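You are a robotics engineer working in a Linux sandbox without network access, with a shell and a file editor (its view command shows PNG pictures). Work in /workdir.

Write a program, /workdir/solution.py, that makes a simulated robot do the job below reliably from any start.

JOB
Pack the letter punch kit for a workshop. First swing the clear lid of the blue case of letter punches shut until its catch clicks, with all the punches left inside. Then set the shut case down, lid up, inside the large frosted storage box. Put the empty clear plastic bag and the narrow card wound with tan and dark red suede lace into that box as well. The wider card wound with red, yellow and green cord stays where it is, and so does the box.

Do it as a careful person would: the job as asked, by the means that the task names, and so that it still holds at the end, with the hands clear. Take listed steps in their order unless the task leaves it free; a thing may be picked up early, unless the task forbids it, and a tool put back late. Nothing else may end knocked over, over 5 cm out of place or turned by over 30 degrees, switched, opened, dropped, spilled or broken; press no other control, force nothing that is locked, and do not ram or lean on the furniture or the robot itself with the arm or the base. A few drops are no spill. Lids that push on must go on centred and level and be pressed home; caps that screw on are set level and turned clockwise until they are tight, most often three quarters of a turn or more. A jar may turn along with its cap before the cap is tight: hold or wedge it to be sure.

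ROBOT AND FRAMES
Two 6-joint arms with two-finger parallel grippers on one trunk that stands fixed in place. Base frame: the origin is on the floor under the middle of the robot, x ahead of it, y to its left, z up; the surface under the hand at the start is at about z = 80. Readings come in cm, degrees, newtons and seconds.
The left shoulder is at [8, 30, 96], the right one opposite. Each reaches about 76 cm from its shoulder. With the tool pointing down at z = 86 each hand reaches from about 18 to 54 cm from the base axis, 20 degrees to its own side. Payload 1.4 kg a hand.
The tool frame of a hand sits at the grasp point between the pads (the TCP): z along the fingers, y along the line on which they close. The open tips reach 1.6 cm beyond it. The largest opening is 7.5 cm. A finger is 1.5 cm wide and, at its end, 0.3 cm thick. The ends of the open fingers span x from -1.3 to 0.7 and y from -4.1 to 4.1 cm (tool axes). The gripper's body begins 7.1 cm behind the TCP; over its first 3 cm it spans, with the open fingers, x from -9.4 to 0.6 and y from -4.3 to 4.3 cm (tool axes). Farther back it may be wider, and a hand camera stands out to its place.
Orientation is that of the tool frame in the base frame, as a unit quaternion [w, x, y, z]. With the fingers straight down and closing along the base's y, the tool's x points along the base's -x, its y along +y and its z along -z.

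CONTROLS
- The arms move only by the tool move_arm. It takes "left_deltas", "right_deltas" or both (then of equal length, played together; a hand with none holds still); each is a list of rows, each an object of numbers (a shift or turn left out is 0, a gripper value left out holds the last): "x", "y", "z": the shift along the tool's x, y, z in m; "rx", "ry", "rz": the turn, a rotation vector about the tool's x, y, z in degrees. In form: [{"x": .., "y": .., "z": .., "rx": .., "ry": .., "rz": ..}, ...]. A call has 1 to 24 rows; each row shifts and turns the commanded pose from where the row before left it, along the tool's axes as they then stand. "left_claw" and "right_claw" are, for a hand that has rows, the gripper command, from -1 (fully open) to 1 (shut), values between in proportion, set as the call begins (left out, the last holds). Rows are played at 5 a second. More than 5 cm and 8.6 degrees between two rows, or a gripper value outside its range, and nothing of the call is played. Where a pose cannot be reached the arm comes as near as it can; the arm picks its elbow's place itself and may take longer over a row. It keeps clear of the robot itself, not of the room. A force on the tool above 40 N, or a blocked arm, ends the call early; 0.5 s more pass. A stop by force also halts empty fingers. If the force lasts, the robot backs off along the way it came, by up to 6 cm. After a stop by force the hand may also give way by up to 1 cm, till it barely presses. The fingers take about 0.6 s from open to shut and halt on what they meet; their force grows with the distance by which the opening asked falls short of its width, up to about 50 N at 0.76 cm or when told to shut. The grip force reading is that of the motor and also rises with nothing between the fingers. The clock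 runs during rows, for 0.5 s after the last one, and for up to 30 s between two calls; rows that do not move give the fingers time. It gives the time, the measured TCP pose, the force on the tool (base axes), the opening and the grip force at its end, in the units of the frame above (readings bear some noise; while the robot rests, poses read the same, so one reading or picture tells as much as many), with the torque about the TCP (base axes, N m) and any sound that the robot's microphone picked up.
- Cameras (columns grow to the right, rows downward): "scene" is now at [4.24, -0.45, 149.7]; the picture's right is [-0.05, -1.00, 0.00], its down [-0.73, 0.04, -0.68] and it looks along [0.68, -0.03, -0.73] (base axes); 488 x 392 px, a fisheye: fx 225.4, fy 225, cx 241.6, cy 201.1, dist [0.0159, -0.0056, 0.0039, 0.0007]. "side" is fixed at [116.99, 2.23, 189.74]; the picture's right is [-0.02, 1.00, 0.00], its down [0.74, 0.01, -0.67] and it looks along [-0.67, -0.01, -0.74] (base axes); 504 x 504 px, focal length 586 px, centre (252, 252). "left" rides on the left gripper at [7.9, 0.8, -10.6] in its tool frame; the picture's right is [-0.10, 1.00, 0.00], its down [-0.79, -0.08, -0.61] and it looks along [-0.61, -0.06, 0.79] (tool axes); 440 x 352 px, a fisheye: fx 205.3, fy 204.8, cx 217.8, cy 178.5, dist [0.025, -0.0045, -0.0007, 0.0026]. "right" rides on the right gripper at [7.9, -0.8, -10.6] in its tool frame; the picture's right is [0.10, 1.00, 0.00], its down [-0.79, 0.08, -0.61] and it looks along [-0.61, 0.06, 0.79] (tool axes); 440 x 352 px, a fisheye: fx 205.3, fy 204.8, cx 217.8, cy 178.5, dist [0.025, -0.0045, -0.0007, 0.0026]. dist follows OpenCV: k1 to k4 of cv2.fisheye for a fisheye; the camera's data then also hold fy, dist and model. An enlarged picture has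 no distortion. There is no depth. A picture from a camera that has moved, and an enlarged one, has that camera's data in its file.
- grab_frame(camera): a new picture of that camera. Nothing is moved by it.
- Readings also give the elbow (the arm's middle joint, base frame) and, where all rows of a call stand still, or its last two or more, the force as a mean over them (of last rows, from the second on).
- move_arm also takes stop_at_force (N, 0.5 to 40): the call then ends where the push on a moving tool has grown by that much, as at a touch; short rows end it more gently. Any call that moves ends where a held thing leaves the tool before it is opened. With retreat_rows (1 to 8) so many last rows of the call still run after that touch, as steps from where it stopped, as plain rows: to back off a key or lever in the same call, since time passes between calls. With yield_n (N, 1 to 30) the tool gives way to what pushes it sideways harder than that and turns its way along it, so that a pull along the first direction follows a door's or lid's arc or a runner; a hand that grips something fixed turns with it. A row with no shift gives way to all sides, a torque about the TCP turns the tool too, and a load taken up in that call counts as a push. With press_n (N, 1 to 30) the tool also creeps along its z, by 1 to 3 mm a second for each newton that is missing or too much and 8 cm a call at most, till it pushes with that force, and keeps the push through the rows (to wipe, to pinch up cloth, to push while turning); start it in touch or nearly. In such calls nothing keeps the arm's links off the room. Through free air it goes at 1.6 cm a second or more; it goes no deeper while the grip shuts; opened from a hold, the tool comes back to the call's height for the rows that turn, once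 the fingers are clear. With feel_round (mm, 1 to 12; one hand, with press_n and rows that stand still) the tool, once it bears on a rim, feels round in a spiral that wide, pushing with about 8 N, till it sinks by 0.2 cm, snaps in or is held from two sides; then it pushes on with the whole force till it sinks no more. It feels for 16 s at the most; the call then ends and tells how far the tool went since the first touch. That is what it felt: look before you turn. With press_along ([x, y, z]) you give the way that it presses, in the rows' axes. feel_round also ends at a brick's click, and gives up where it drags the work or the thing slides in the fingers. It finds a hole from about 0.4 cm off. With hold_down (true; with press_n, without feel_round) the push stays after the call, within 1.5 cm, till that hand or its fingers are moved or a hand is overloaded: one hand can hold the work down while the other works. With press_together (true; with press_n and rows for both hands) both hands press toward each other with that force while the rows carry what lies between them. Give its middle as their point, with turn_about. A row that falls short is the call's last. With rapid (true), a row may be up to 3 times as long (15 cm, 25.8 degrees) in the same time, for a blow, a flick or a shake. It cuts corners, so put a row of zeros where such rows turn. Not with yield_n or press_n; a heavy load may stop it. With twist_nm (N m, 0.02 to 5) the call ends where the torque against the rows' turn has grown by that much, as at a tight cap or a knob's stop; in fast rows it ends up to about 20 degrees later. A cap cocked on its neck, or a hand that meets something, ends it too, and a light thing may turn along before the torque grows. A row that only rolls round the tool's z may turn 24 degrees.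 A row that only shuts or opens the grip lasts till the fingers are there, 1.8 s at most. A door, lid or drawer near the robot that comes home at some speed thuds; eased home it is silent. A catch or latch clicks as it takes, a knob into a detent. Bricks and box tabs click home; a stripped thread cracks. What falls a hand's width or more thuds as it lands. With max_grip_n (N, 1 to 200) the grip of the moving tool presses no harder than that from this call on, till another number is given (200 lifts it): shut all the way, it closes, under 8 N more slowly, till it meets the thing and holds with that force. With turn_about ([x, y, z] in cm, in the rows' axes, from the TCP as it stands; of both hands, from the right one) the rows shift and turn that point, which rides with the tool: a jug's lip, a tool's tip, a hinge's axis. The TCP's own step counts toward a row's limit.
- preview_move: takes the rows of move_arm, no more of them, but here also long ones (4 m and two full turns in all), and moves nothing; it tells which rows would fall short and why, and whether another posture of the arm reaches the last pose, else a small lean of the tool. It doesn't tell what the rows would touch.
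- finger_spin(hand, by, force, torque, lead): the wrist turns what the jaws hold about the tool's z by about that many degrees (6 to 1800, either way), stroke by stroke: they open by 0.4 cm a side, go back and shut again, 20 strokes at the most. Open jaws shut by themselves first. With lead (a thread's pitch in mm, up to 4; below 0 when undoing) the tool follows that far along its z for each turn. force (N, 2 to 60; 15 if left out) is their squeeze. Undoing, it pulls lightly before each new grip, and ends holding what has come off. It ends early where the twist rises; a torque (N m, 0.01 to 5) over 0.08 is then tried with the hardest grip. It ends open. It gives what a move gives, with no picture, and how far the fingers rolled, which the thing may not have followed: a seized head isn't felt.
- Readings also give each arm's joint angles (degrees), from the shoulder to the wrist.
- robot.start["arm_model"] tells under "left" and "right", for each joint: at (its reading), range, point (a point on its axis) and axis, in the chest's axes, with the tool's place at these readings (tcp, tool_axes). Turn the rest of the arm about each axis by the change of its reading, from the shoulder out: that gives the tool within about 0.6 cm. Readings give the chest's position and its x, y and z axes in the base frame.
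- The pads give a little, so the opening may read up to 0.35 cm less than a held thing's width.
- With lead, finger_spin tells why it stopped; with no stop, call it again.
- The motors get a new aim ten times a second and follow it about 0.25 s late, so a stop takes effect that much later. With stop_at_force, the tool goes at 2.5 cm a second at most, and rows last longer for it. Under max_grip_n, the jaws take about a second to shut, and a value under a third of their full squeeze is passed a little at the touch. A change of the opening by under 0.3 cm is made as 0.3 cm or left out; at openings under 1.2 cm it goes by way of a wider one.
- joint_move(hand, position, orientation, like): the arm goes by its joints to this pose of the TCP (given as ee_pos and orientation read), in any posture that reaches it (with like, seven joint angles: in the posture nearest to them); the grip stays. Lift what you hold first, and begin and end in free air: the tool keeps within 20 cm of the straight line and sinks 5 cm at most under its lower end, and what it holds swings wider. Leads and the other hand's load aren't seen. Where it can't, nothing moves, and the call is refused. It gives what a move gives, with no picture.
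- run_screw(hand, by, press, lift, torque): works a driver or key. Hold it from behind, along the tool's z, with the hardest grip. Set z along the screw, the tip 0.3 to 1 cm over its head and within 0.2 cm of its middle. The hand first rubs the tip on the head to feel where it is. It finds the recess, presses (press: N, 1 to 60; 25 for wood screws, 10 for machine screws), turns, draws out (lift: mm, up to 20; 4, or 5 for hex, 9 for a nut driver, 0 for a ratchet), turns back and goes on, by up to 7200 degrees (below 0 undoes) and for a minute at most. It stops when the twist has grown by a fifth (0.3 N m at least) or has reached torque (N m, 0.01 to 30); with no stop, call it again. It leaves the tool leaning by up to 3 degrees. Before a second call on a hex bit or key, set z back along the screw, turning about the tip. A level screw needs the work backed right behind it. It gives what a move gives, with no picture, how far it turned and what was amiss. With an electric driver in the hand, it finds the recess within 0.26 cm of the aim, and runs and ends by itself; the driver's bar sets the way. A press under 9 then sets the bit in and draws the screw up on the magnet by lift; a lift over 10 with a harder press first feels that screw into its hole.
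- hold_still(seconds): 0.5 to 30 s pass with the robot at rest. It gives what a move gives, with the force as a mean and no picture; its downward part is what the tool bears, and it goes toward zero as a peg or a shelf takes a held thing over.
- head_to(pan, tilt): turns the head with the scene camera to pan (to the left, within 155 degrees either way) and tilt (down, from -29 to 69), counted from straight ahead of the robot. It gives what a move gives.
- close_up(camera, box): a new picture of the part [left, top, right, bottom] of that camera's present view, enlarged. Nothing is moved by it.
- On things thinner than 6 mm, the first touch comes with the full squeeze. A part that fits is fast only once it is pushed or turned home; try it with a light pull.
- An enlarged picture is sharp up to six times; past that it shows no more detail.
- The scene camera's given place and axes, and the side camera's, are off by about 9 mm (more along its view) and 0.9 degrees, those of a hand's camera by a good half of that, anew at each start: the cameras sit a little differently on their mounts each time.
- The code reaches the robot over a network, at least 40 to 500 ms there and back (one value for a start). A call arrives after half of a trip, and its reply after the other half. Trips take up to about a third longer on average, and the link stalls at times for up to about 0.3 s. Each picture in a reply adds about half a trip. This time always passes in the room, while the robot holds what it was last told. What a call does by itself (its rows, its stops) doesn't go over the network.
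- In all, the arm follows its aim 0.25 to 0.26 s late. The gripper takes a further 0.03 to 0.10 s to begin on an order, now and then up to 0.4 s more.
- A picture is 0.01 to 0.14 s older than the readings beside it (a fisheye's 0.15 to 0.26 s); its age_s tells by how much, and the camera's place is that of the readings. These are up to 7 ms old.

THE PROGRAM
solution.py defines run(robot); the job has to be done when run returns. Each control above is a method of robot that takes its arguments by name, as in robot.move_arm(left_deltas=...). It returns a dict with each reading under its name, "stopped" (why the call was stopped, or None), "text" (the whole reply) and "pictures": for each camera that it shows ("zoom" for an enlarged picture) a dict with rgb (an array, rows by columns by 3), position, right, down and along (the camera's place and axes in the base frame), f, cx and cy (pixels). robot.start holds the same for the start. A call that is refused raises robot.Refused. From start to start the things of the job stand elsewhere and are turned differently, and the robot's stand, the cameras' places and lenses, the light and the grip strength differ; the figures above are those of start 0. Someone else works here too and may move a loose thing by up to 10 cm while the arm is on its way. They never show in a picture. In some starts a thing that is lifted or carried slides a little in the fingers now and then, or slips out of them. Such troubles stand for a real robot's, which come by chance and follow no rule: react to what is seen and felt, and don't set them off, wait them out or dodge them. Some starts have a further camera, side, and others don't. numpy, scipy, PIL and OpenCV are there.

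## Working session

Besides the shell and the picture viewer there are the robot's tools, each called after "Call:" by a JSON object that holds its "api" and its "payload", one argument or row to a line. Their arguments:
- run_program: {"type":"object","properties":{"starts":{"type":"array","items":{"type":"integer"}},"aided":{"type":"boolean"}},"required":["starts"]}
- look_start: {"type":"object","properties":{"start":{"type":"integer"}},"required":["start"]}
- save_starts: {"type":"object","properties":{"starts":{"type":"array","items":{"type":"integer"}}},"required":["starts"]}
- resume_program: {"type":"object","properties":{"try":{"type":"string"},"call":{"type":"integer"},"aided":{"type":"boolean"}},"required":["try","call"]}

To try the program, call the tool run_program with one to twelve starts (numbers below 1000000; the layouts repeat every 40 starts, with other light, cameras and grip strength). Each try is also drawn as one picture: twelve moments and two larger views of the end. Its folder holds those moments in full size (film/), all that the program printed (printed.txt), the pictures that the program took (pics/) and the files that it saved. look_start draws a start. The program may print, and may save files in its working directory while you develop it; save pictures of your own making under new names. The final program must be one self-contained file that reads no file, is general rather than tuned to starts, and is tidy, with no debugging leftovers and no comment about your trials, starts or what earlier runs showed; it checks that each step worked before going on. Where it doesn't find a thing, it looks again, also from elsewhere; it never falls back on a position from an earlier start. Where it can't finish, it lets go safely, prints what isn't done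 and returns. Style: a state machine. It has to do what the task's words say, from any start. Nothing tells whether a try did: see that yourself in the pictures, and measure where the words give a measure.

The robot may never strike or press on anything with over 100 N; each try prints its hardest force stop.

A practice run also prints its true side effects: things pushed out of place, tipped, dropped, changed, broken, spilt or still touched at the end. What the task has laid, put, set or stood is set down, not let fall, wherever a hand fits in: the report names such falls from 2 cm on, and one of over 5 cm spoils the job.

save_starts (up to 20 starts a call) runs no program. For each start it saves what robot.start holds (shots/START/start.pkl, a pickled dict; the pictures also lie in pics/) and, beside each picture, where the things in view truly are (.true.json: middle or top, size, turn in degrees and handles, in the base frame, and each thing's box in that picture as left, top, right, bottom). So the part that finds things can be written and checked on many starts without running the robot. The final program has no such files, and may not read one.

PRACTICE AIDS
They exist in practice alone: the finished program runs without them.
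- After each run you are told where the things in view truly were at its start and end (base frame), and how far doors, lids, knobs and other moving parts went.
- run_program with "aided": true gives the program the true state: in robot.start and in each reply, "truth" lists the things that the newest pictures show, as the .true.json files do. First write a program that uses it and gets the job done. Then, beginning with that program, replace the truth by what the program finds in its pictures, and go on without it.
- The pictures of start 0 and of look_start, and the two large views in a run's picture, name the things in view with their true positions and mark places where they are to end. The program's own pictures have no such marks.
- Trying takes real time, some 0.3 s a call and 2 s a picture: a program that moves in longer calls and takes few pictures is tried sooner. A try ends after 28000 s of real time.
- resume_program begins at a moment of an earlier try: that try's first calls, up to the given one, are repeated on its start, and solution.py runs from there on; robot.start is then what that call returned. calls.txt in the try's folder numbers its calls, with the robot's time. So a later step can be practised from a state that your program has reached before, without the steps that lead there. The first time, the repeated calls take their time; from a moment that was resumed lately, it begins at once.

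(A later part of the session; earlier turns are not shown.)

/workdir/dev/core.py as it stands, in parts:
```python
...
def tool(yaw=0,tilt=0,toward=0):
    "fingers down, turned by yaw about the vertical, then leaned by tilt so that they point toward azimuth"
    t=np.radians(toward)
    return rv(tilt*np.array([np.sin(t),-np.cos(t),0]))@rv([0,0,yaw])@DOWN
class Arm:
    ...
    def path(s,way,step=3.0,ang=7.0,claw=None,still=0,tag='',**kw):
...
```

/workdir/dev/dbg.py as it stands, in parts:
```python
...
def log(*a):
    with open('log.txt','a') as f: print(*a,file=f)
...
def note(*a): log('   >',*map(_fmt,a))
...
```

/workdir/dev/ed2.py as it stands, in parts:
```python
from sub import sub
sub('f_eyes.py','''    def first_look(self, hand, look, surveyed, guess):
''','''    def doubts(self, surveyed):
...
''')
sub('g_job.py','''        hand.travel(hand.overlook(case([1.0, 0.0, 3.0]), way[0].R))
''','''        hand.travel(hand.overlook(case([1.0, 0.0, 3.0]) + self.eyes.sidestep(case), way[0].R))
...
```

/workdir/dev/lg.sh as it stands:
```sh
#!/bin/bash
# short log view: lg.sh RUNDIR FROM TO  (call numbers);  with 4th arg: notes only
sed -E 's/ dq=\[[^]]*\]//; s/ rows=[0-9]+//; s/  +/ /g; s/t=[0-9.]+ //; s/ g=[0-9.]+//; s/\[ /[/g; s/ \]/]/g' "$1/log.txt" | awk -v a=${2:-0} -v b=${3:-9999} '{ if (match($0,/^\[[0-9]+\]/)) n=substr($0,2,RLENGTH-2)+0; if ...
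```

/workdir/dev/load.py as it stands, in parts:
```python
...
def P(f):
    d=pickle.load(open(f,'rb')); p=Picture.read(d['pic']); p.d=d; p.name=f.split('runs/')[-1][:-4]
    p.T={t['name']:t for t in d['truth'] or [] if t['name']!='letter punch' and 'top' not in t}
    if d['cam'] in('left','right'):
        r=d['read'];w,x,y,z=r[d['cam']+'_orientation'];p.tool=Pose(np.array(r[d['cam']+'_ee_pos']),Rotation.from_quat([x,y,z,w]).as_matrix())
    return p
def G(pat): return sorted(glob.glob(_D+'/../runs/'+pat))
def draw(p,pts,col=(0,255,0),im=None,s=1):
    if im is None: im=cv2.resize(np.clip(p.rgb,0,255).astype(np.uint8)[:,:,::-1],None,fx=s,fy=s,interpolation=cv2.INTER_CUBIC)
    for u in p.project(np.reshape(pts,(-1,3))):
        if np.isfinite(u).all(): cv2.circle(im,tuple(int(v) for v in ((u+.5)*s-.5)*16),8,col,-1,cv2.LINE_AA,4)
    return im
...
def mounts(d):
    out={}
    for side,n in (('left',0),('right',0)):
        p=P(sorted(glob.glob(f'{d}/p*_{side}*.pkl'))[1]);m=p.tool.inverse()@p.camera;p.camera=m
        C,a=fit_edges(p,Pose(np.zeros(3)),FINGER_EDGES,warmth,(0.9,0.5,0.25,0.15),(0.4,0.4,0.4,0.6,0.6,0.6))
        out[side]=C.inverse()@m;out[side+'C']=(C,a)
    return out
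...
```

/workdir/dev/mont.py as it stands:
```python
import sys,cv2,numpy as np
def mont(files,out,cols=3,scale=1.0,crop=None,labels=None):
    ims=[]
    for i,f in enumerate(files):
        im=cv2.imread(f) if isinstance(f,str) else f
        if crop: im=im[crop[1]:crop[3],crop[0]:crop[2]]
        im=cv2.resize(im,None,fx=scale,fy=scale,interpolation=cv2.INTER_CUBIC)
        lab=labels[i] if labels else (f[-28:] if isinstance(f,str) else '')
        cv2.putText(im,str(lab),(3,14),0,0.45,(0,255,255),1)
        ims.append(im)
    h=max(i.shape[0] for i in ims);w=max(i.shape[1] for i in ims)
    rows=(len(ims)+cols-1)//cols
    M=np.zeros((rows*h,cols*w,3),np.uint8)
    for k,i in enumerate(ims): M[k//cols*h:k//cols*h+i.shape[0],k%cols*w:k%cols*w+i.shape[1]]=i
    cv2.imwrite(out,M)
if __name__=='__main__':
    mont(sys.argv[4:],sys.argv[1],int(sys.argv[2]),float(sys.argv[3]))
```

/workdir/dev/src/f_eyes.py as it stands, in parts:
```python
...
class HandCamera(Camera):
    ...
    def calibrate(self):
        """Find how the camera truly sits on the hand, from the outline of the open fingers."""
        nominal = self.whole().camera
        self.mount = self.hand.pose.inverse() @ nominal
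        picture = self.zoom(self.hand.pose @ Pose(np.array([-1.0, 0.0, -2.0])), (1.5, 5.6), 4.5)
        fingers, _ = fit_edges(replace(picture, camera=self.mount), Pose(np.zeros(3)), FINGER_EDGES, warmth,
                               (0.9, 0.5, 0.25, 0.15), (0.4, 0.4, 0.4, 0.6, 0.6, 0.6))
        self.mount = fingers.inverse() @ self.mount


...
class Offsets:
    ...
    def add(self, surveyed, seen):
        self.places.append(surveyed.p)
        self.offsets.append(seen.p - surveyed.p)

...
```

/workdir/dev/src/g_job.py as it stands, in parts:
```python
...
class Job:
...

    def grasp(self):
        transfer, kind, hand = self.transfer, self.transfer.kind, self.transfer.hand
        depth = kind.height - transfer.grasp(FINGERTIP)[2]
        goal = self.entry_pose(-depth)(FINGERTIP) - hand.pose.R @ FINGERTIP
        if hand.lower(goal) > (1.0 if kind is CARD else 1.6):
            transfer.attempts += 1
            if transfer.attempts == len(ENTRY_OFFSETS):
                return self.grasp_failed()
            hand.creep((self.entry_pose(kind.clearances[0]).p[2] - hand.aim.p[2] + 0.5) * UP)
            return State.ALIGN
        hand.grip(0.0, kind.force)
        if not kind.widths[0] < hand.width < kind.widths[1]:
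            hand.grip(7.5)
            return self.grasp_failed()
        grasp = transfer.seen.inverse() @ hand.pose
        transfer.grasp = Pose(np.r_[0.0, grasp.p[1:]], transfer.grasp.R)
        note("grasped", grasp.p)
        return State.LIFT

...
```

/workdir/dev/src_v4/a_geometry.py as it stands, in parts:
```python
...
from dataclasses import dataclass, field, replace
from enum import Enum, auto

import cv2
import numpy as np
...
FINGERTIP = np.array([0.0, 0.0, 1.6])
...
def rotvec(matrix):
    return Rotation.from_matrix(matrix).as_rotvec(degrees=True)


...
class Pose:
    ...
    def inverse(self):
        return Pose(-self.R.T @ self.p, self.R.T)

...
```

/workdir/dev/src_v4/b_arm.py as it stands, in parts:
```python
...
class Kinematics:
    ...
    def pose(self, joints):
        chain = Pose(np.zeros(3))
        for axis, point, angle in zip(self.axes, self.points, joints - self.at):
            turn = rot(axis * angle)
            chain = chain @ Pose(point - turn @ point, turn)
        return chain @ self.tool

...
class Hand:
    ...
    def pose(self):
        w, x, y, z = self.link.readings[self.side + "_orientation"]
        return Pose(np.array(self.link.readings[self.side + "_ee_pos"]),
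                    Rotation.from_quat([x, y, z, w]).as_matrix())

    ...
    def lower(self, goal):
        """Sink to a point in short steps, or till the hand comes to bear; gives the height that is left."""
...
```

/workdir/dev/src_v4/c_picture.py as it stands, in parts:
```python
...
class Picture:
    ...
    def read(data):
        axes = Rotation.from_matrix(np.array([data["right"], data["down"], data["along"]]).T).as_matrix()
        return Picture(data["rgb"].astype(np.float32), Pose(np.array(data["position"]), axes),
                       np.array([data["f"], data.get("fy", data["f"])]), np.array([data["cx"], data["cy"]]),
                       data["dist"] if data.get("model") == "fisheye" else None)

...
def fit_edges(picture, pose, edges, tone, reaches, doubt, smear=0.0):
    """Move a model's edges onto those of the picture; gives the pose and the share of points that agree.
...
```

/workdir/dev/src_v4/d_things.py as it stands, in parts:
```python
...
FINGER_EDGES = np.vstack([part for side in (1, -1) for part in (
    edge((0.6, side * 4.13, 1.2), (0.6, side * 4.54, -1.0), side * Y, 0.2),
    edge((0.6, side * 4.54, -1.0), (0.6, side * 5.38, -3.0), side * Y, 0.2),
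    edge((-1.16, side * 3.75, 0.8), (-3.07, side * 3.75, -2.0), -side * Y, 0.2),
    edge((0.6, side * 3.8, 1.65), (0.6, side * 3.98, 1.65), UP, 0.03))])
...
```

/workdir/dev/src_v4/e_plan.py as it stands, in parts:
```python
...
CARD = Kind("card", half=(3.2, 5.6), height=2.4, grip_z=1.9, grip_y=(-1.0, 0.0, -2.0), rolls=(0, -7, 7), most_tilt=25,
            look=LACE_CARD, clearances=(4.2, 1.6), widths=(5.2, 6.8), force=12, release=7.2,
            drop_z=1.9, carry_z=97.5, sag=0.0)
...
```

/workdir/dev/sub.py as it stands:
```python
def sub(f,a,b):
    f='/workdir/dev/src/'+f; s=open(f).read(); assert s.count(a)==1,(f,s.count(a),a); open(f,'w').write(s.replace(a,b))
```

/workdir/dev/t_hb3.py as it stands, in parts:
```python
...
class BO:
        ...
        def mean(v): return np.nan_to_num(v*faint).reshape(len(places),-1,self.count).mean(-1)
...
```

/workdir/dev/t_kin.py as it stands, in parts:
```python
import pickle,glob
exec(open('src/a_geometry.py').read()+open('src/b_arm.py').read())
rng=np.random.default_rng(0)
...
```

```bash
cd /workdir; W=170 dev/lg.sh runs/023_start135 212 246 | head -70; W=170 dev/lg.sh runs/023_start135 0 150 n | head -80
```

```text
 > hand box 0.59 <37.69 -30.29 78.29 y1.8>
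== APPROACH card right src [33.2 -0.1 80.] -91 tgt [36.8 -41.4 80.3] 179 box tilt 25
[214] right p=[31.39, 1.99, 96.14] lag=[0.3 -0.56 0.14] [0.1 -0.6 -0.8] w=7.48 
 > hand wide 0.74 <32.92 2.70 80.00 y-89.0>
 > hand card 0.74 <32.98 2.76 80.00 y-88.9>
[218] right p=[32.21, 2.49, 88.69] lag=[0.23 -0.25 0.64] [0.9 -0.3 -0.2] w=7.48 
== ALIGN
 > hand card 0.69 <33.73 2.50 79.02 y-88.6>
 > align 4.20 -0.03 [0.52 -0.02 -4.21] [-0.75 0.17 0.56]
[221] right p=[32.8, 2.48, 84.52] lag=[0.3 -0.25 0.68] [1. -0.4 -0.6] w=7.48 
 > hand card 0.66 <34.21 2.48 78.57 y-88.2>
 > align 1.60 -0.03 [0.41 -0.02 -0.5] [-0.23 0.18 0.68]
== GRASP
[224] right p=[32.95, 2.5, 83.38] lag=[0.25 -0.22 0.64] [0.9 -0.4 -0.6] w=7.48 
[225] right p=[33.05, 2.49, 82.28] lag=[0.22 -0.2 0.64] [1. -0.5 -0.6] w=7.48 
[226] right p=[33.07, 2.55, 81.73] lag=[0.16 -0.12 1.19] [0.9 -0.5 -0.6] w=7.48 
[227] right p=[33.05, 2.55, 81.67] lag=[0.07 -0.07 2.23] [0.5 -0.7 -0.2] w=7.48 
[228] right p=[32.92, 1.95, 86.26] lag=[-0.06 -0.67 -0.86] [-0.7 0.3 -0.3] w=7.48 
== ALIGN
 > hand card 0.70 <34.26 2.44 78.48 y-88.4>
 > align 4.20 0.60 [0.35 0.61 -2.33] [1.47 -0.49 0.23]
[231] right p=[33.49, 2.87, 85.33] lag=[0.18 -0.33 0.55] [0.4 -0.7 -0.6] w=7.48 
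 > hand card 0.69 <34.35 2.51 78.42 y-88.1>
 > align 1.60 -0.27 [-0.17 -0.28 -1.46] [-1.14 1. 0.62]
== GRASP
[234] right p=[33.53, 2.87, 84.39] lag=[0.3 -0.19 0.71] [0.5 -0.8 -0.6] w=7.48 
[235] right p=[33.41, 2.69, 83.23] lag=[0.29 -0.22 0.65] [0.5 -0.8 -0.6] w=7.48 
[236] right p=[33.38, 2.62, 82.11] lag=[0.3 -0.24 0.63] [0.5 -0.8 -0.7] w=7.48 
[237] right p=[33.35, 2.61, 81.79] lag=[0.3 -0.23 1.41] [0.5 -0.7 -0.6] w=7.48 
[238] right p=[33.33, 2.65, 81.7] lag=[0.3 -0.17 2.42] [0.1 -1.4 -0.2] w=7.48 
[239] right p=[33.07, 2.1, 86.17] lag=[0.04 -0.72 -0.8] [-0.8 0.1 -0.3] w=7.48 
== ALIGN
 > hand card 0.70 <34.35 2.49 78.45 y-88.8>
 > align 4.20 0.23 [0.27 0.24 -2.29] [0.12 0.18 -0.43]
[242] right p=[33.61, 2.69, 85.24] lag=[0.3 -0.37 0.55] [0. -0.6 -0.1] w=7.48 
 > hand card 0.69 <34.38 2.51 78.43 y-88.4>
 > align 1.60 -0.33 [-0.25 -0.34 -1.36] [-0.88 0.75 0.21]
== GRASP
[245] right p=[33.49, 2.54, 84.16] lag=[0.3 -0.35 0.57] [0. -0.8 -0.1] w=7.48 
[246] right p=[33.5, 2.49, 83.16] lag=[0.37 -0.3 0.67] [0.1 -0.8 -0.2] w=7.48 
== PREPARE
[5] TRUTH LID [[44.1, 0.0, 85.7], 105.0] CASE [[37.3, 0.0, 81.4], -90.0, 0] BAG [[37.5, 19.0, 81.2], 84.6] BOX [[37.5, -30.0, 85.2], -90.0, 0] CARD [[37.6, 36.9, 81.2], -
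== SURVEY
 > box 1.01 <36.09 -32.25 81.62 y-0.6>
 > case 0.78 <37.18 -2.70 80.00 y-0.0> 0.31 <40.74 0.49 80.00 y-2.2> 0.50
 > card 0.75 <36.88 34.02 80.00 y-45.1>
 > bag 0.82 <37.18 15.91 80.00 y0.0>
== SHUT_LID
 > hand wide 0.74 <37.30 1.09 80.00 y0.3>
 > hand case 0.71 <37.38 0.98 80.00 y0.4>
[34] left p=[35.81, 4.31, 86.93] lag=[0.11 0.03 0.53] [-0.6 -0.3 -0.1] F=[0.2, 0.1, 3.2] w=0.0 ['heard: click']
== SURVEY
[38] TRUTH LID [[37.5, 0.0, 84.7], -0.0]
 > box 1.00 <36.08 -32.24 81.64 y-0.6>
 > case 0.34 <34.48 -4.62 80.00 y24.1> 0.89 <37.02 -2.76 80.00 y-0.3> 0.78
 > card 0.75 <36.89 34.03 80.00 y-45.2>
 > bag 0.78 <37.04 15.84 80.00 y0.0>
 > plan case 1.54 1.54
== SIGHT_BOX
 > hand box 0.59 <37.86 -29.73 78.40 y1.8>
== APPROACH case right src [37. -2.8 80.] 0 tgt [37. -26.6 80.3] 179 box tilt 5
 > hand wide 0.87 <37.28 -0.47 80.00 y2.0>
 > hand case 0.85 <37.20 -0.43 80.00 y1.9>
 > hand label 0.86 <37.21 0.04 78.76 y2.1 t[-0.3 0.8]>
== ALIGN
 > hand label 0.95 <37.29 0.01 78.74 y2.0 t[0.3 1.7]>
 > align 4.20 0.00 [-0.07 0.12 -2.22] [0.06 1.74 0.22]
 > hand label 0.92 <37.25 0.03 78.75 y2.0 t[0.6 1.9]>
 > align 2.70 -0.10 [0.06 0.08 -1.04] [0.75 -0.05 -0.22]
 > hand label 0.95 <37.18 0.06 78.71 y2.0 t[0.7 2.4]>
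 > align 1.60 0.05 [-0.1 -0.12 -1.1] [0.53 0.85 -0.18]
 > hand label 0.94 <37.27 0.03 78.70 y1.9 t[0.6 2.3]>
 > align 0.80 0.04 [-0.06 -0.09 -0.52] [0.57 0.79 -0.19]
== GRASP
== ALIGN
 > hand label 0.95 <37.25 -0.00 78.77 y2.0 t[0.5 1.8]>
 > align 4.20 -0.11 [0.03 0.22 -2.21] [0.66 -0.3 -0.11]
 > hand label 0.93 <37.28 0.06 78.73 y1.9 t[0.6 1.9]>
 > align 2.70 -0.01 [-0.04 -0.08 -1.63] [-0.14 0.08 -0.1]
 > hand label 0.94 <37.26 0.09 78.70 y2.0 t[0.8 2.3]>
 > align 1.60 -0.05 [0.02 -0. -0.82] [-0.04 0.59 -0.05]
 > hand label 0.91 <37.32 0.08 78.70 y2.0 t[0.8 2.2]>
 > align 0.80 0.05 [-0.06 -0.11 -0.53] [-0.15 0.77 -0.03]
== GRASP
== ALIGN
[83] TRUTH CASE [[37.4, 0.0, 81.4], -90.0, 0]
 > hand label 0.94 <37.29 0.06 78.77 y1.9 t[0.4 1.7]>
 > align 4.20 -0.35 [0.27 0.22 -2.25] [-0.1 -0.01 0.07]
 > hand label 0.91 <37.31 0.06 78.73 y2.0 t[0.6 2.]>
 > align 2.70 -0.07 [0.01 -0.12 -1.61] [-0.24 0.47 0.09]
 > hand label 0.91 <37.37 0.04 78.71 y2.0 t[0.8 2.1]>
 > align 1.60 -0.03 [-0. -0.06 -0.81] [-0.13 0.77 0.1]
 > hand label 0.92 <37.36 0.05 78.71 y1.9 t[0.8 2.1]>
 > align 0.80 0.03 [-0.04 -0.06 -0.25] [-0.21 0.81 0.08]
== GRASP
 > grasped [0.24 -0.02 2.96]
== LIFT
[105] TRUTH LID [[36.8, -0.3, 100.8], 0.1] CASE [[36.7, -0.2, 97.5], -90.0, 4]
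 > held 0.50 <-0.24 -0.04 -0.03 y0.2 t[-0.4 -0.1]>
== CARRY
[108] TRUTH LID [[37.9, -23.9, 102.3], 0.1] CASE [[38.1, -23.9, 99.0], 90.0, 2]
 > box moved 0.77 0.77 <36.06 -32.26 81.60 y-0.7>
[110] TRUTH CASE [[38.0, -23.9, 99.0], 90.0, 2]
 > held 0.60 <-0.14 0.11 0.03 y-0.5 t[1. -1.]>
== SET_DOWN
[114] TRUTH LID [[37.4, -25.7, 87.2], 0.1] CASE [[37.7, -25.6, 83.9], 90.0, 2]
 > held 0.55 <-0.07 0.03 -0.03 y0.5 t[0.1 0.6]>
 > set down [-0.09 0.14 0.43]
== RELEASE
== SURVEY
[127] TRUTH LID [[37.7, -23.3, 85.1], -0.0] CASE [[37.9, -23.2, 81.8], 90.0, 0]
 > box 0.92 <35.89 -31.96 81.89 y-0.6>
 > case 0.43 <35.17 -26.55 80.30 y-9.6> 0.76 <35.76 -25.92 80.30 y177.9> 0.57
 > card 0.75 <36.88 34.03 80.00 y-45.3>
 > bag 0.83 <36.92 15.83 80.00 y0.0>
 > plan bag 1.41 1.41
== SIGHT_BOX
 > hand box 0.61 <37.97 -29.06 78.54 y2.1>
== APPROACH bag right src [36.9 15.8 80.] 150 tgt [36.8 -41.4 80.3] -1 box tilt 30
 > hand bag 0.79 <37.07 17.90 80.00 y0.0>
```

```bash
cd /workdir/dev; cat > t_cal135.py <<'E'
from load import *
import sys
rows=[]
for d in G('02[0-3]_*'):
    if not os.path.exists(d+'/log.txt'): continue
    m=mounts(d)
    for s in ('left','right'):
        C,a=m[s+'C']; rows.append((a,d.split('/')[-1],s,C.p.round(2),rotvec(C.R).round(2)))
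rows.sort(key=lambda r:r[0])
for r in rows[:14]: print(r)
print([r for r in rows if '135' in r[1]])
A=np.array([np.r_[r[3],r[4]] for r in rows]); print(A.mean(0).round(2),A.std(0).round(2),np.abs(A).max(0)); print(np.percentile([r[0] for r in rows],[5,25,50,75]))
d=G('023_start135')[0]; m=mounts(d); ims=[]
for s in ('left','right'):
    p=P(sorted(glob.glob(f'{d}/p*_{s}*.pkl'))[1]); p.camera=p.tool.inverse()@p.camera
    im=draw(p,FINGER_EDGES[:,0],(0,0,255),s=2); ims.append(draw(p,m[s+'C'][0](FINGER_EDGES[:,0]),(0,255,0),im,s=2))
cv2.imwrite('view/a.png',np.vstack([cv2.resize(i,(880,int(880*i.shape[0]/i.shape[1]))) for i in ims]))
E
python3 t_cal135.py
```

```text
(0.49019607843137253, '022_start123', 'left', array([ 0.25, -0.52, -0.12]), array([-0.07,  0.6 ,  0.04]))
(0.5, '023_start135', 'right', array([ 0.9 , -0.31, -1.71]), array([-0.45,  0.04,  0.01]))
(0.6666666666666666, '022_start128', 'left', array([ 0.27, -0.68, -0.52]), array([-0.16,  0.63, -0.21]))
(0.6764705882352942, '023_start132', 'left', array([ 0.58, -0.28,  0.37]), array([ 0.12,  0.56, -0.12]))
(0.7058823529411765, '020_start103', 'left', array([-0.08, -0.26, -0.5 ]), array([-0.15,  0.33, -0.14]))
(0.7058823529411765, '021_start119', 'left', array([-0.16, -0.25, -0.75]), array([-0.02,  0.7 , -0.59]))
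(0.7058823529411765, '023_start119', 'left', array([-0.16, -0.23, -0.74]), array([-0.01,  0.67, -0.56]))
(0.7156862745098039, '023_start133', 'left', array([0.08, 0.1 , 0.15]), array([-0.45,  0.54, -0.33]))
(0.7254901960784313, '021_start116', 'left', array([ 0.37, -0.09, -0.24]), array([-0.  ,  0.35, -0.15]))
(0.7254901960784313, '022_start119', 'left', array([-0.16, -0.24, -0.74]), array([ 0.05,  0.65, -0.71]))
(0.7352941176470589, '021_start122', 'left', array([0.31, 0.38, 0.53]), array([-0.13,  0.39, -0.22]))
(0.7647058823529411, '021_start121', 'left', array([ 0.55,  0.23, -1.48]), array([-0.19,  0.08,  0.33]))
(0.7647058823529411, '023_start137', 'left', array([-0.03,  0.6 , -0.86]), array([ 0.16,  0.15, -0.32]))
(0.7647058823529411, '023_start141', 'left', array([ 0.49, -0.07, -0.32]), array([-0.05,  0.12, -0.08]))
[(0.5, '023_start135', 'right', array([ 0.9 , -0.31, -1.71]), array([-0.45,  0.04,  0.01])), (0.7941176470588235, '023_start135', 'left', array([-0.22, -0.47,  0.79]), array([ 0.01,  0.22, -0.22]))]
[-0.06 -0.04 -0.03  0.06  0.26 -0.04] [0.45 0.35 0.57 0.33 0.24 0.28] [1.26 0.97 1.71 0.92 0.81 0.93]
[0.70588235 0.82352941 0.89215686 0.94117647]
```

View /workdir/dev/view/a.png

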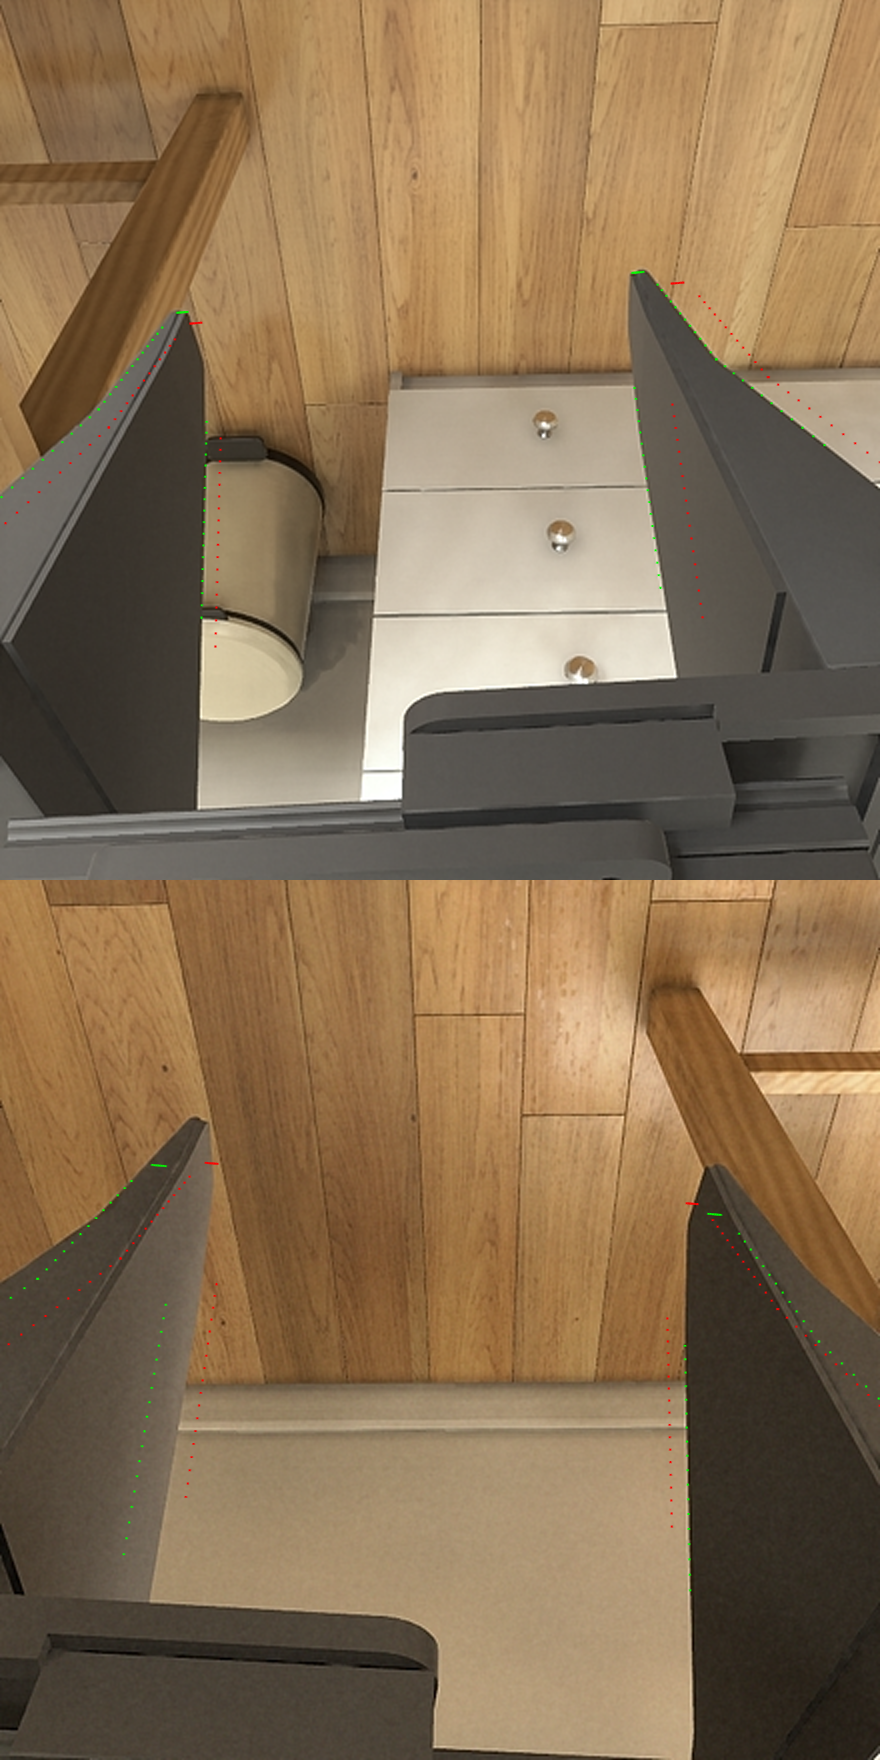

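```bash
cd /workdir/dev; cat > t_cal2.py <<'E'
from load import *
import sys,itertools
def fit(p,s): return fit_edges(p,Pose(np.array(s,float)),FINGER_EDGES,warmth,(0.9,0.5,0.25,0.15),(0.4,0.4,0.4,0.6,0.6,0.6))
starts=[(0,0,0)]+[tuple(k*0.6*np.eye(3)[i]) for i in range(3) for k in (1,-1)]
seen=set();out=[]
for d in G('01[5-9]_*')+G('02[0-3]_*'):
    n=d.split('start')[-1]
    if not os.path.exists(d+'/log.txt') or n in seen: continue
    seen.add(n)
    for s in ('left','right'):
        try: p=P(sorted(glob.glob(f'{d}/p*_{s}*.pkl'))[1])
        except Exception as e: continue
        p.camera=p.tool.inverse()@p.camera
        t=time.time();r=[fit(p,x) for x in starts]
        b=max(r,key=lambda x:x[1])
        out.append((r[0][1],b[1],np.linalg.norm(b[0].p-r[0][0].p),np.mean([np.linalg.norm(b[0].p-x[0].p)<0.2 for x in r])))
        if out[-1][2]>0.15 or b[1]<0.7: print(p.name,np.round([x[1] for x in r],2),r[0][0].p.round(2),b[0].p.round(2),round(time.time()-t,2))
out=np.array(out);print(len(out),np.percentile(out,[0,5,50,95,100],axis=0).round(2))
E
python3 t_cal2.py
```

```text
015_start63/p006_left [0.69 0.7  0.7  0.54 0.69 0.7  0.68] [ 0.4  -0.34 -0.36] [ 0.4  -0.34 -0.35] 0.24
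022_start123/p006_left [0.49 0.67 0.51 0.31 0.67 0.48 0.67] [ 0.25 -0.52 -0.12] [ 0.6  -0.65 -0.67] 0.25
022_start128/p006_left [0.67 0.69 0.52 0.28 0.67 0.66 0.65] [ 0.27 -0.68 -0.52] [ 0.27 -0.68 -0.51] 0.26
023_start132/p006_left [0.68 0.68 0.4  0.53 0.42 0.68 0.68] [ 0.58 -0.28  0.37] [ 0.58 -0.28  0.37] 0.27
023_start135/p012_right [0.5  0.84 0.44 0.84 0.83 0.83 0.45] [ 0.9  -0.31 -1.71] [ 0.94 -0.03 -0.34] 0.23
156 [[0.49 0.67 0.   0.43]
 [0.72 0.73 0.   0.57]
 [0.9  0.9  0.   1.  ]
 [0.98 0.98 0.01 1.  ]
 [1.   1.   1.4  1.  ]]
```

```bash
cd /workdir/dev; cat > t_cal3.py <<'E'
from load import *
import sys,itertools
def fit(p,s): return fit_edges(p,Pose(np.array(s,float)),FINGER_EDGES,warmth,(0.9,0.5,0.25,0.15),(0.4,0.4,0.4,0.6,0.6,0.6))
star=[(0,0,0)]+[tuple(k*0.7*np.eye(3)[i]) for i in range(3) for k in (1,-1)]
cube=[tuple(0.6*np.array(c)) for c in itertools.product((1,-1),repeat=3)]
rng=np.random.default_rng(1);out=[]
for d in G('023_*')+G('022_start12[3-9]'):
    for s in ('left','right'):
        p=P(sorted(glob.glob(f'{d}/p*_{s}*.pkl'))[1]); cam=p.camera=p.tool.inverse()@p.camera
        b=max((fit(p,x) for x in star),key=lambda x:x[1])[0]
        for k in range(4):
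            e=rng.normal(0,1,3)*(0.45,0.35,0.57)*1.6
            p.camera=Pose(e)@b.inverse()@cam
            r=[fit(p,x) for x in star+cube]
            err=lambda rr: np.linalg.norm(max(rr,key=lambda x:x[1])[0].p-e)
            out.append((err(r[:1]),err(r[:7]),err(r[:1]+r[7:]),err(r)))
out=np.array(out);print(len(out),(out>0.3).mean(0))
E
python3 t_cal3.py
```

```text
152 [0.19736842 0.04605263 0.01315789 0.01315789]
```

```bash
cd /workdir/dev; cat > ed3.py <<'E'
from sub import sub
sub('f_eyes.py','''        fingers, _ = fit_edges(replace(picture, camera=self.mount), Pose(np.zeros(3)), FINGER_EDGES, warmth,
                               (0.9, 0.5, 0.25, 0.15), (0.4, 0.4, 0.4, 0.6, 0.6, 0.6))
        self.mount = fingers.inverse() @ self.mount
''','''        fits = [fit_edges(replace(picture, camera=self.mount), Pose(np.array(start)), FINGER_EDGES, warmth,
                          (0.9, 0.5, 0.25, 0.15), (0.4, 0.4, 0.4, 0.6, 0.6, 0.6))
                for start in [(0.0, 0.0, 0.0), *product((-0.6, 0.6), repeat=3)]]
        fingers, _ = max(fits, key=lambda fit: fit[1])
        note("calibrated", _, fingers)
        self.mount = fingers.inverse() @ self.mount
''')
sub('a_geometry.py','''from enum import Enum, auto
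''','''from enum import Enum, auto
from itertools import product
''')
sub('g_job.py','''        if hand.lower(goal) > (1.0 if kind is CARD else 1.6):
''','''        short_by_sight = hand.lower(goal)
        short_by_survey = hand.pose(FINGERTIP)[2] - transfer.source(transfer.grasp(FINGERTIP))[2]
        if min(short_by_sight, short_by_survey + 0.7) > (1.0 if kind is CARD else 1.6):
''')
sub('g_job.py','''    def grasp(self):
''','''    def grasp(self):
        """Sink the open fingers beside the thing and shut them; if they land on it instead, aim anew."""
''')
E
python3 ed3.py; python3 - <<'E'
import re
s=open('/workdir/dev/load.py').read()
s=s.replace("""        C,a=fit_edges(p,Pose(np.zeros(3)),FINGER_EDGES,warmth,(0.9,0.5,0.25,0.15),(0.4,0.4,0.4,0.6,0.6,0.6))
""","""        C,a=max((fit_edges(p,Pose(np.array(x)),FINGER_EDGES,warmth,(0.9,0.5,0.25,0.15),(0.4,0.4,0.4,0.6,0.6,0.6)) for x in [(0.,0,0),*product((-.6,.6),repeat=3)]),key=lambda f:f[1])
""")
open('/workdir/dev/load.py','w').write(s)
E
./build.sh dbg.py; cd ..; for s in 141 119; do W=150 dev/lg.sh runs/023_start$s 0 2000 n | grep -E '^==|TRUTH|set down|grasped|plan' | grep -vE 'SURVEY|CARRY|LIFT|SET_DOWN|RELEASE' | cut -c1-170; echo; done
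```

```text
== PREPARE
[5] TRUTH LID [[54.1, 5.0, 85.7], 105.0] CASE [[47.3, 5.0, 81.4], -90.0, 0] BAG [[47.5, 24.0, 81.2], 84.6] BOX [[49.3, -28.9, 85.2], -101.0, 0] CARD [
== SHUT_LID
[40] TRUTH LID [[47.5, 5.0, 84.7], -0.0]
== SEARCH
 > plan case 0.34 0.34
== SIGHT_BOX
== APPROACH case right src [48.1 5.6 80.] 0 tgt [51.3 -21.5 80.3] -11 box tilt 40
== ALIGN
== GRASP
 > grasped [0.11 0.62 2.45]
== RECOVER
[93] TRUTH LID [[46.3, 4.9, 84.7], -0.0] CASE [[46.1, 4.9, 81.4], -94.0, 0]
== SEARCH
 > plan case 0.61 0.61
== SIGHT_BOX
== APPROACH case right src [46.9 5.4 80.] -4 tgt [51.4 -21.5 80.3] -11 box tilt 35
== ALIGN
== GRASP
 > grasped [0.15 0.72 2.54]
== RECOVER
[147] TRUTH LID [[45.2, 4.2, 84.7], -0.0] CASE [[45.0, 4.1, 81.4], -98.0, 0]
 > plan case 0.70 0.70
== SIGHT_BOX
== APPROACH case right src [45.8 4.7 80.] -8 tgt [48.9 -34.3 80.3] 169 box tilt 25
== ALIGN
== GRASP
 > grasped [0.19 -0.94 2.35]
[185] TRUTH LID [[47.2, -35.8, 101.3], 0.1] CASE [[47.8, -35.6, 98.1], 79.0, 8] BOX [[49.2, -29.3, 85.2], -100.0, 0]
 > set down [0.1 -0.37 -0.63]
[205] TRUTH LID [[47.7, -36.2, 85.1], -0.0] CASE [[47.9, -36.2, 81.8], 79.0, 0] BOX [[49.2, -29.4, 85.2], -100.0, 0]
 > plan bag -0.33 0.99
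== APPROACH bag left src [47.7 24. 80.] 0 tgt [46. 0. 80.] 90 table tilt 20
== ALIGN
== GRASP
 > grasped [-0.08 -0.08 2.02]
 > set down [0.01 -0.03 -0.04]
[243] TRUTH BAG [[45.0, 2.0, 81.4], 85.1]
 > plan bag 1.91 1.91
== SIGHT_BOX
== APPROACH bag right src [45.8 3.6 80.] 105 tgt [51.5 -20.2 80.3] 170 box tilt 30
== ALIGN
== GRASP
 > grasped [0.12 -0.54 2.15]
[274] TRUTH BAG [[51.3, -21.9, 98.8], 102.6]
 > set down [-0.02 0.04 -0.16]
[287] TRUTH BAG [[51.3, -22.0, 81.9], 85.3]
 > plan card -0.33 0.99
== APPROACH card left src [42.5 35.7 80.] -87 tgt [46. 0. 80.] -105 table tilt 15
== ALIGN
== GRASP
 > grasped [-0.18 -0.92 2.06]
 > set down [0.15 -0.12 -0.6]
[327] TRUTH CARD [[45.6, -0.9, 81.2], -109.0, 0]
 > plan card 1.57 1.57
== SIGHT_BOX
== APPROACH card right src [45.8 -0.1 80.] -107 tgt [51.5 -20.1 80.3] -10 box tilt 20
== ALIGN
== GRASP
 > grasped [0.04 -1.94 1.95]
[357] TRUTH CARD [[52.1, -22.2, 95.8], -14.0, 8]
 > set down [0.48 0.06 -0.18]
[372] TRUTH BAG [[53.7, -20.1, 81.1], 84.6] CARD [[52.3, -22.4, 81.8], -17.0, 2]

== PREPARE
[5] TRUTH LID [[49.1, 5.0, 85.7], 105.0] CASE [[42.3, 5.0, 81.4], -90.0, 0] BAG [[42.5, 24.0, 81.2], 84.6] BOX [[39.8, -25.3, 85.2], -88.0, 0] CARD [[
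== SEARCH
== SHUT_LID
[63] TRUTH LID [[42.5, 5.0, 84.7], -0.0]
== SEARCH
 > plan case 0.77 0.77
== SIGHT_BOX
== APPROACH case right src [44.3 4.1 80.] 0 tgt [41.6 -33.7 80.3] -178 box tilt 25
== ALIGN
== GRASP
== ALIGN
[114] TRUTH LID [[42.5, 5.1, 84.7], -0.0]
== GRASP
 > grasped [-0.19 0.71 2.59]
[134] TRUTH LID [[41.6, 4.3, 99.2], 0.1] CASE [[41.6, 4.4, 96.0], -90.0, 3] BOX [[39.7, -25.7, 85.2], -88.0, 0]
[137] TRUTH LID [[40.5, -30.9, 101.9], 0.1] CASE [[40.5, -30.8, 98.7], 92.0, 3]
[140] TRUTH LID [[40.4, -30.9, 101.9], 0.1] CASE [[40.4, -30.8, 98.7], 92.0, 3]
[144] TRUTH LID [[40.1, -29.2, 87.5], 0.1] CASE [[40.1, -29.1, 84.2], 91.0, 3]
 > set down [0.07 -0.03 0.09]
[157] TRUTH LID [[40.3, -31.2, 85.1], -0.0] CASE [[40.5, -31.2, 81.8], 92.0, 0]
== SEARCH
 > plan bag -0.33 1.01
== APPROACH bag left src [44.8 22.6 80.] 0 tgt [43. 0. 80.] 90 table tilt 15
== ALIGN
== GRASP
 > grasped [-0.01 -0.07 1.81]
 > set down [0.05 -0.06 0.09]
[210] TRUTH BAG [[41.2, 1.2, 81.4], 84.8]
== SEARCH
 > plan bag 1.63 1.63
== SIGHT_BOX
== APPROACH bag right src [45.4 -1. 80.] 75 tgt [41. -18.7 80.3] -177 box tilt 30
== ALIGN
== GRASP
 > grasped [0.3 -0.52 2.38]
[257] TRUTH BAG [[39.8, -17.5, 100.9], 104.7]
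 > set down [0.01 0.03 0.16]
[268] TRUTH BAG [[41.1, -17.1, 83.3], 87.3]
 > plan card -0.33 0.94
== APPROACH card left src [38.7 48.4 80.] -122 tgt [43. 0. 80.] -120 table tilt 15
== ALIGN
== GRASP
 > grasped [-0.2 -0.91 2.1]
 > set down [0. -0.07 -0.34]
[307] TRUTH CARD [[41.1, 2.1, 81.2], -123.0, 0]
 > plan card 1.48 1.48
== SIGHT_BOX
== APPROACH card right src [42.2 1.2 80.] -121 tgt [40.8 -18.4 80.3] 3 box tilt 25
== ALIGN
== GRASP
 > grasped [-0.06 -1.93 1.82]
[337] TRUTH CARD [[39.6, -16.1, 97.3], -1.0, 5]
 > set down [0.5 0.12 0.21]
[351] TRUTH BAG [[43.8, -16.0, 81.4], 84.2] CARD [[39.5, -16.3, 81.7], -1.0, 1]
```

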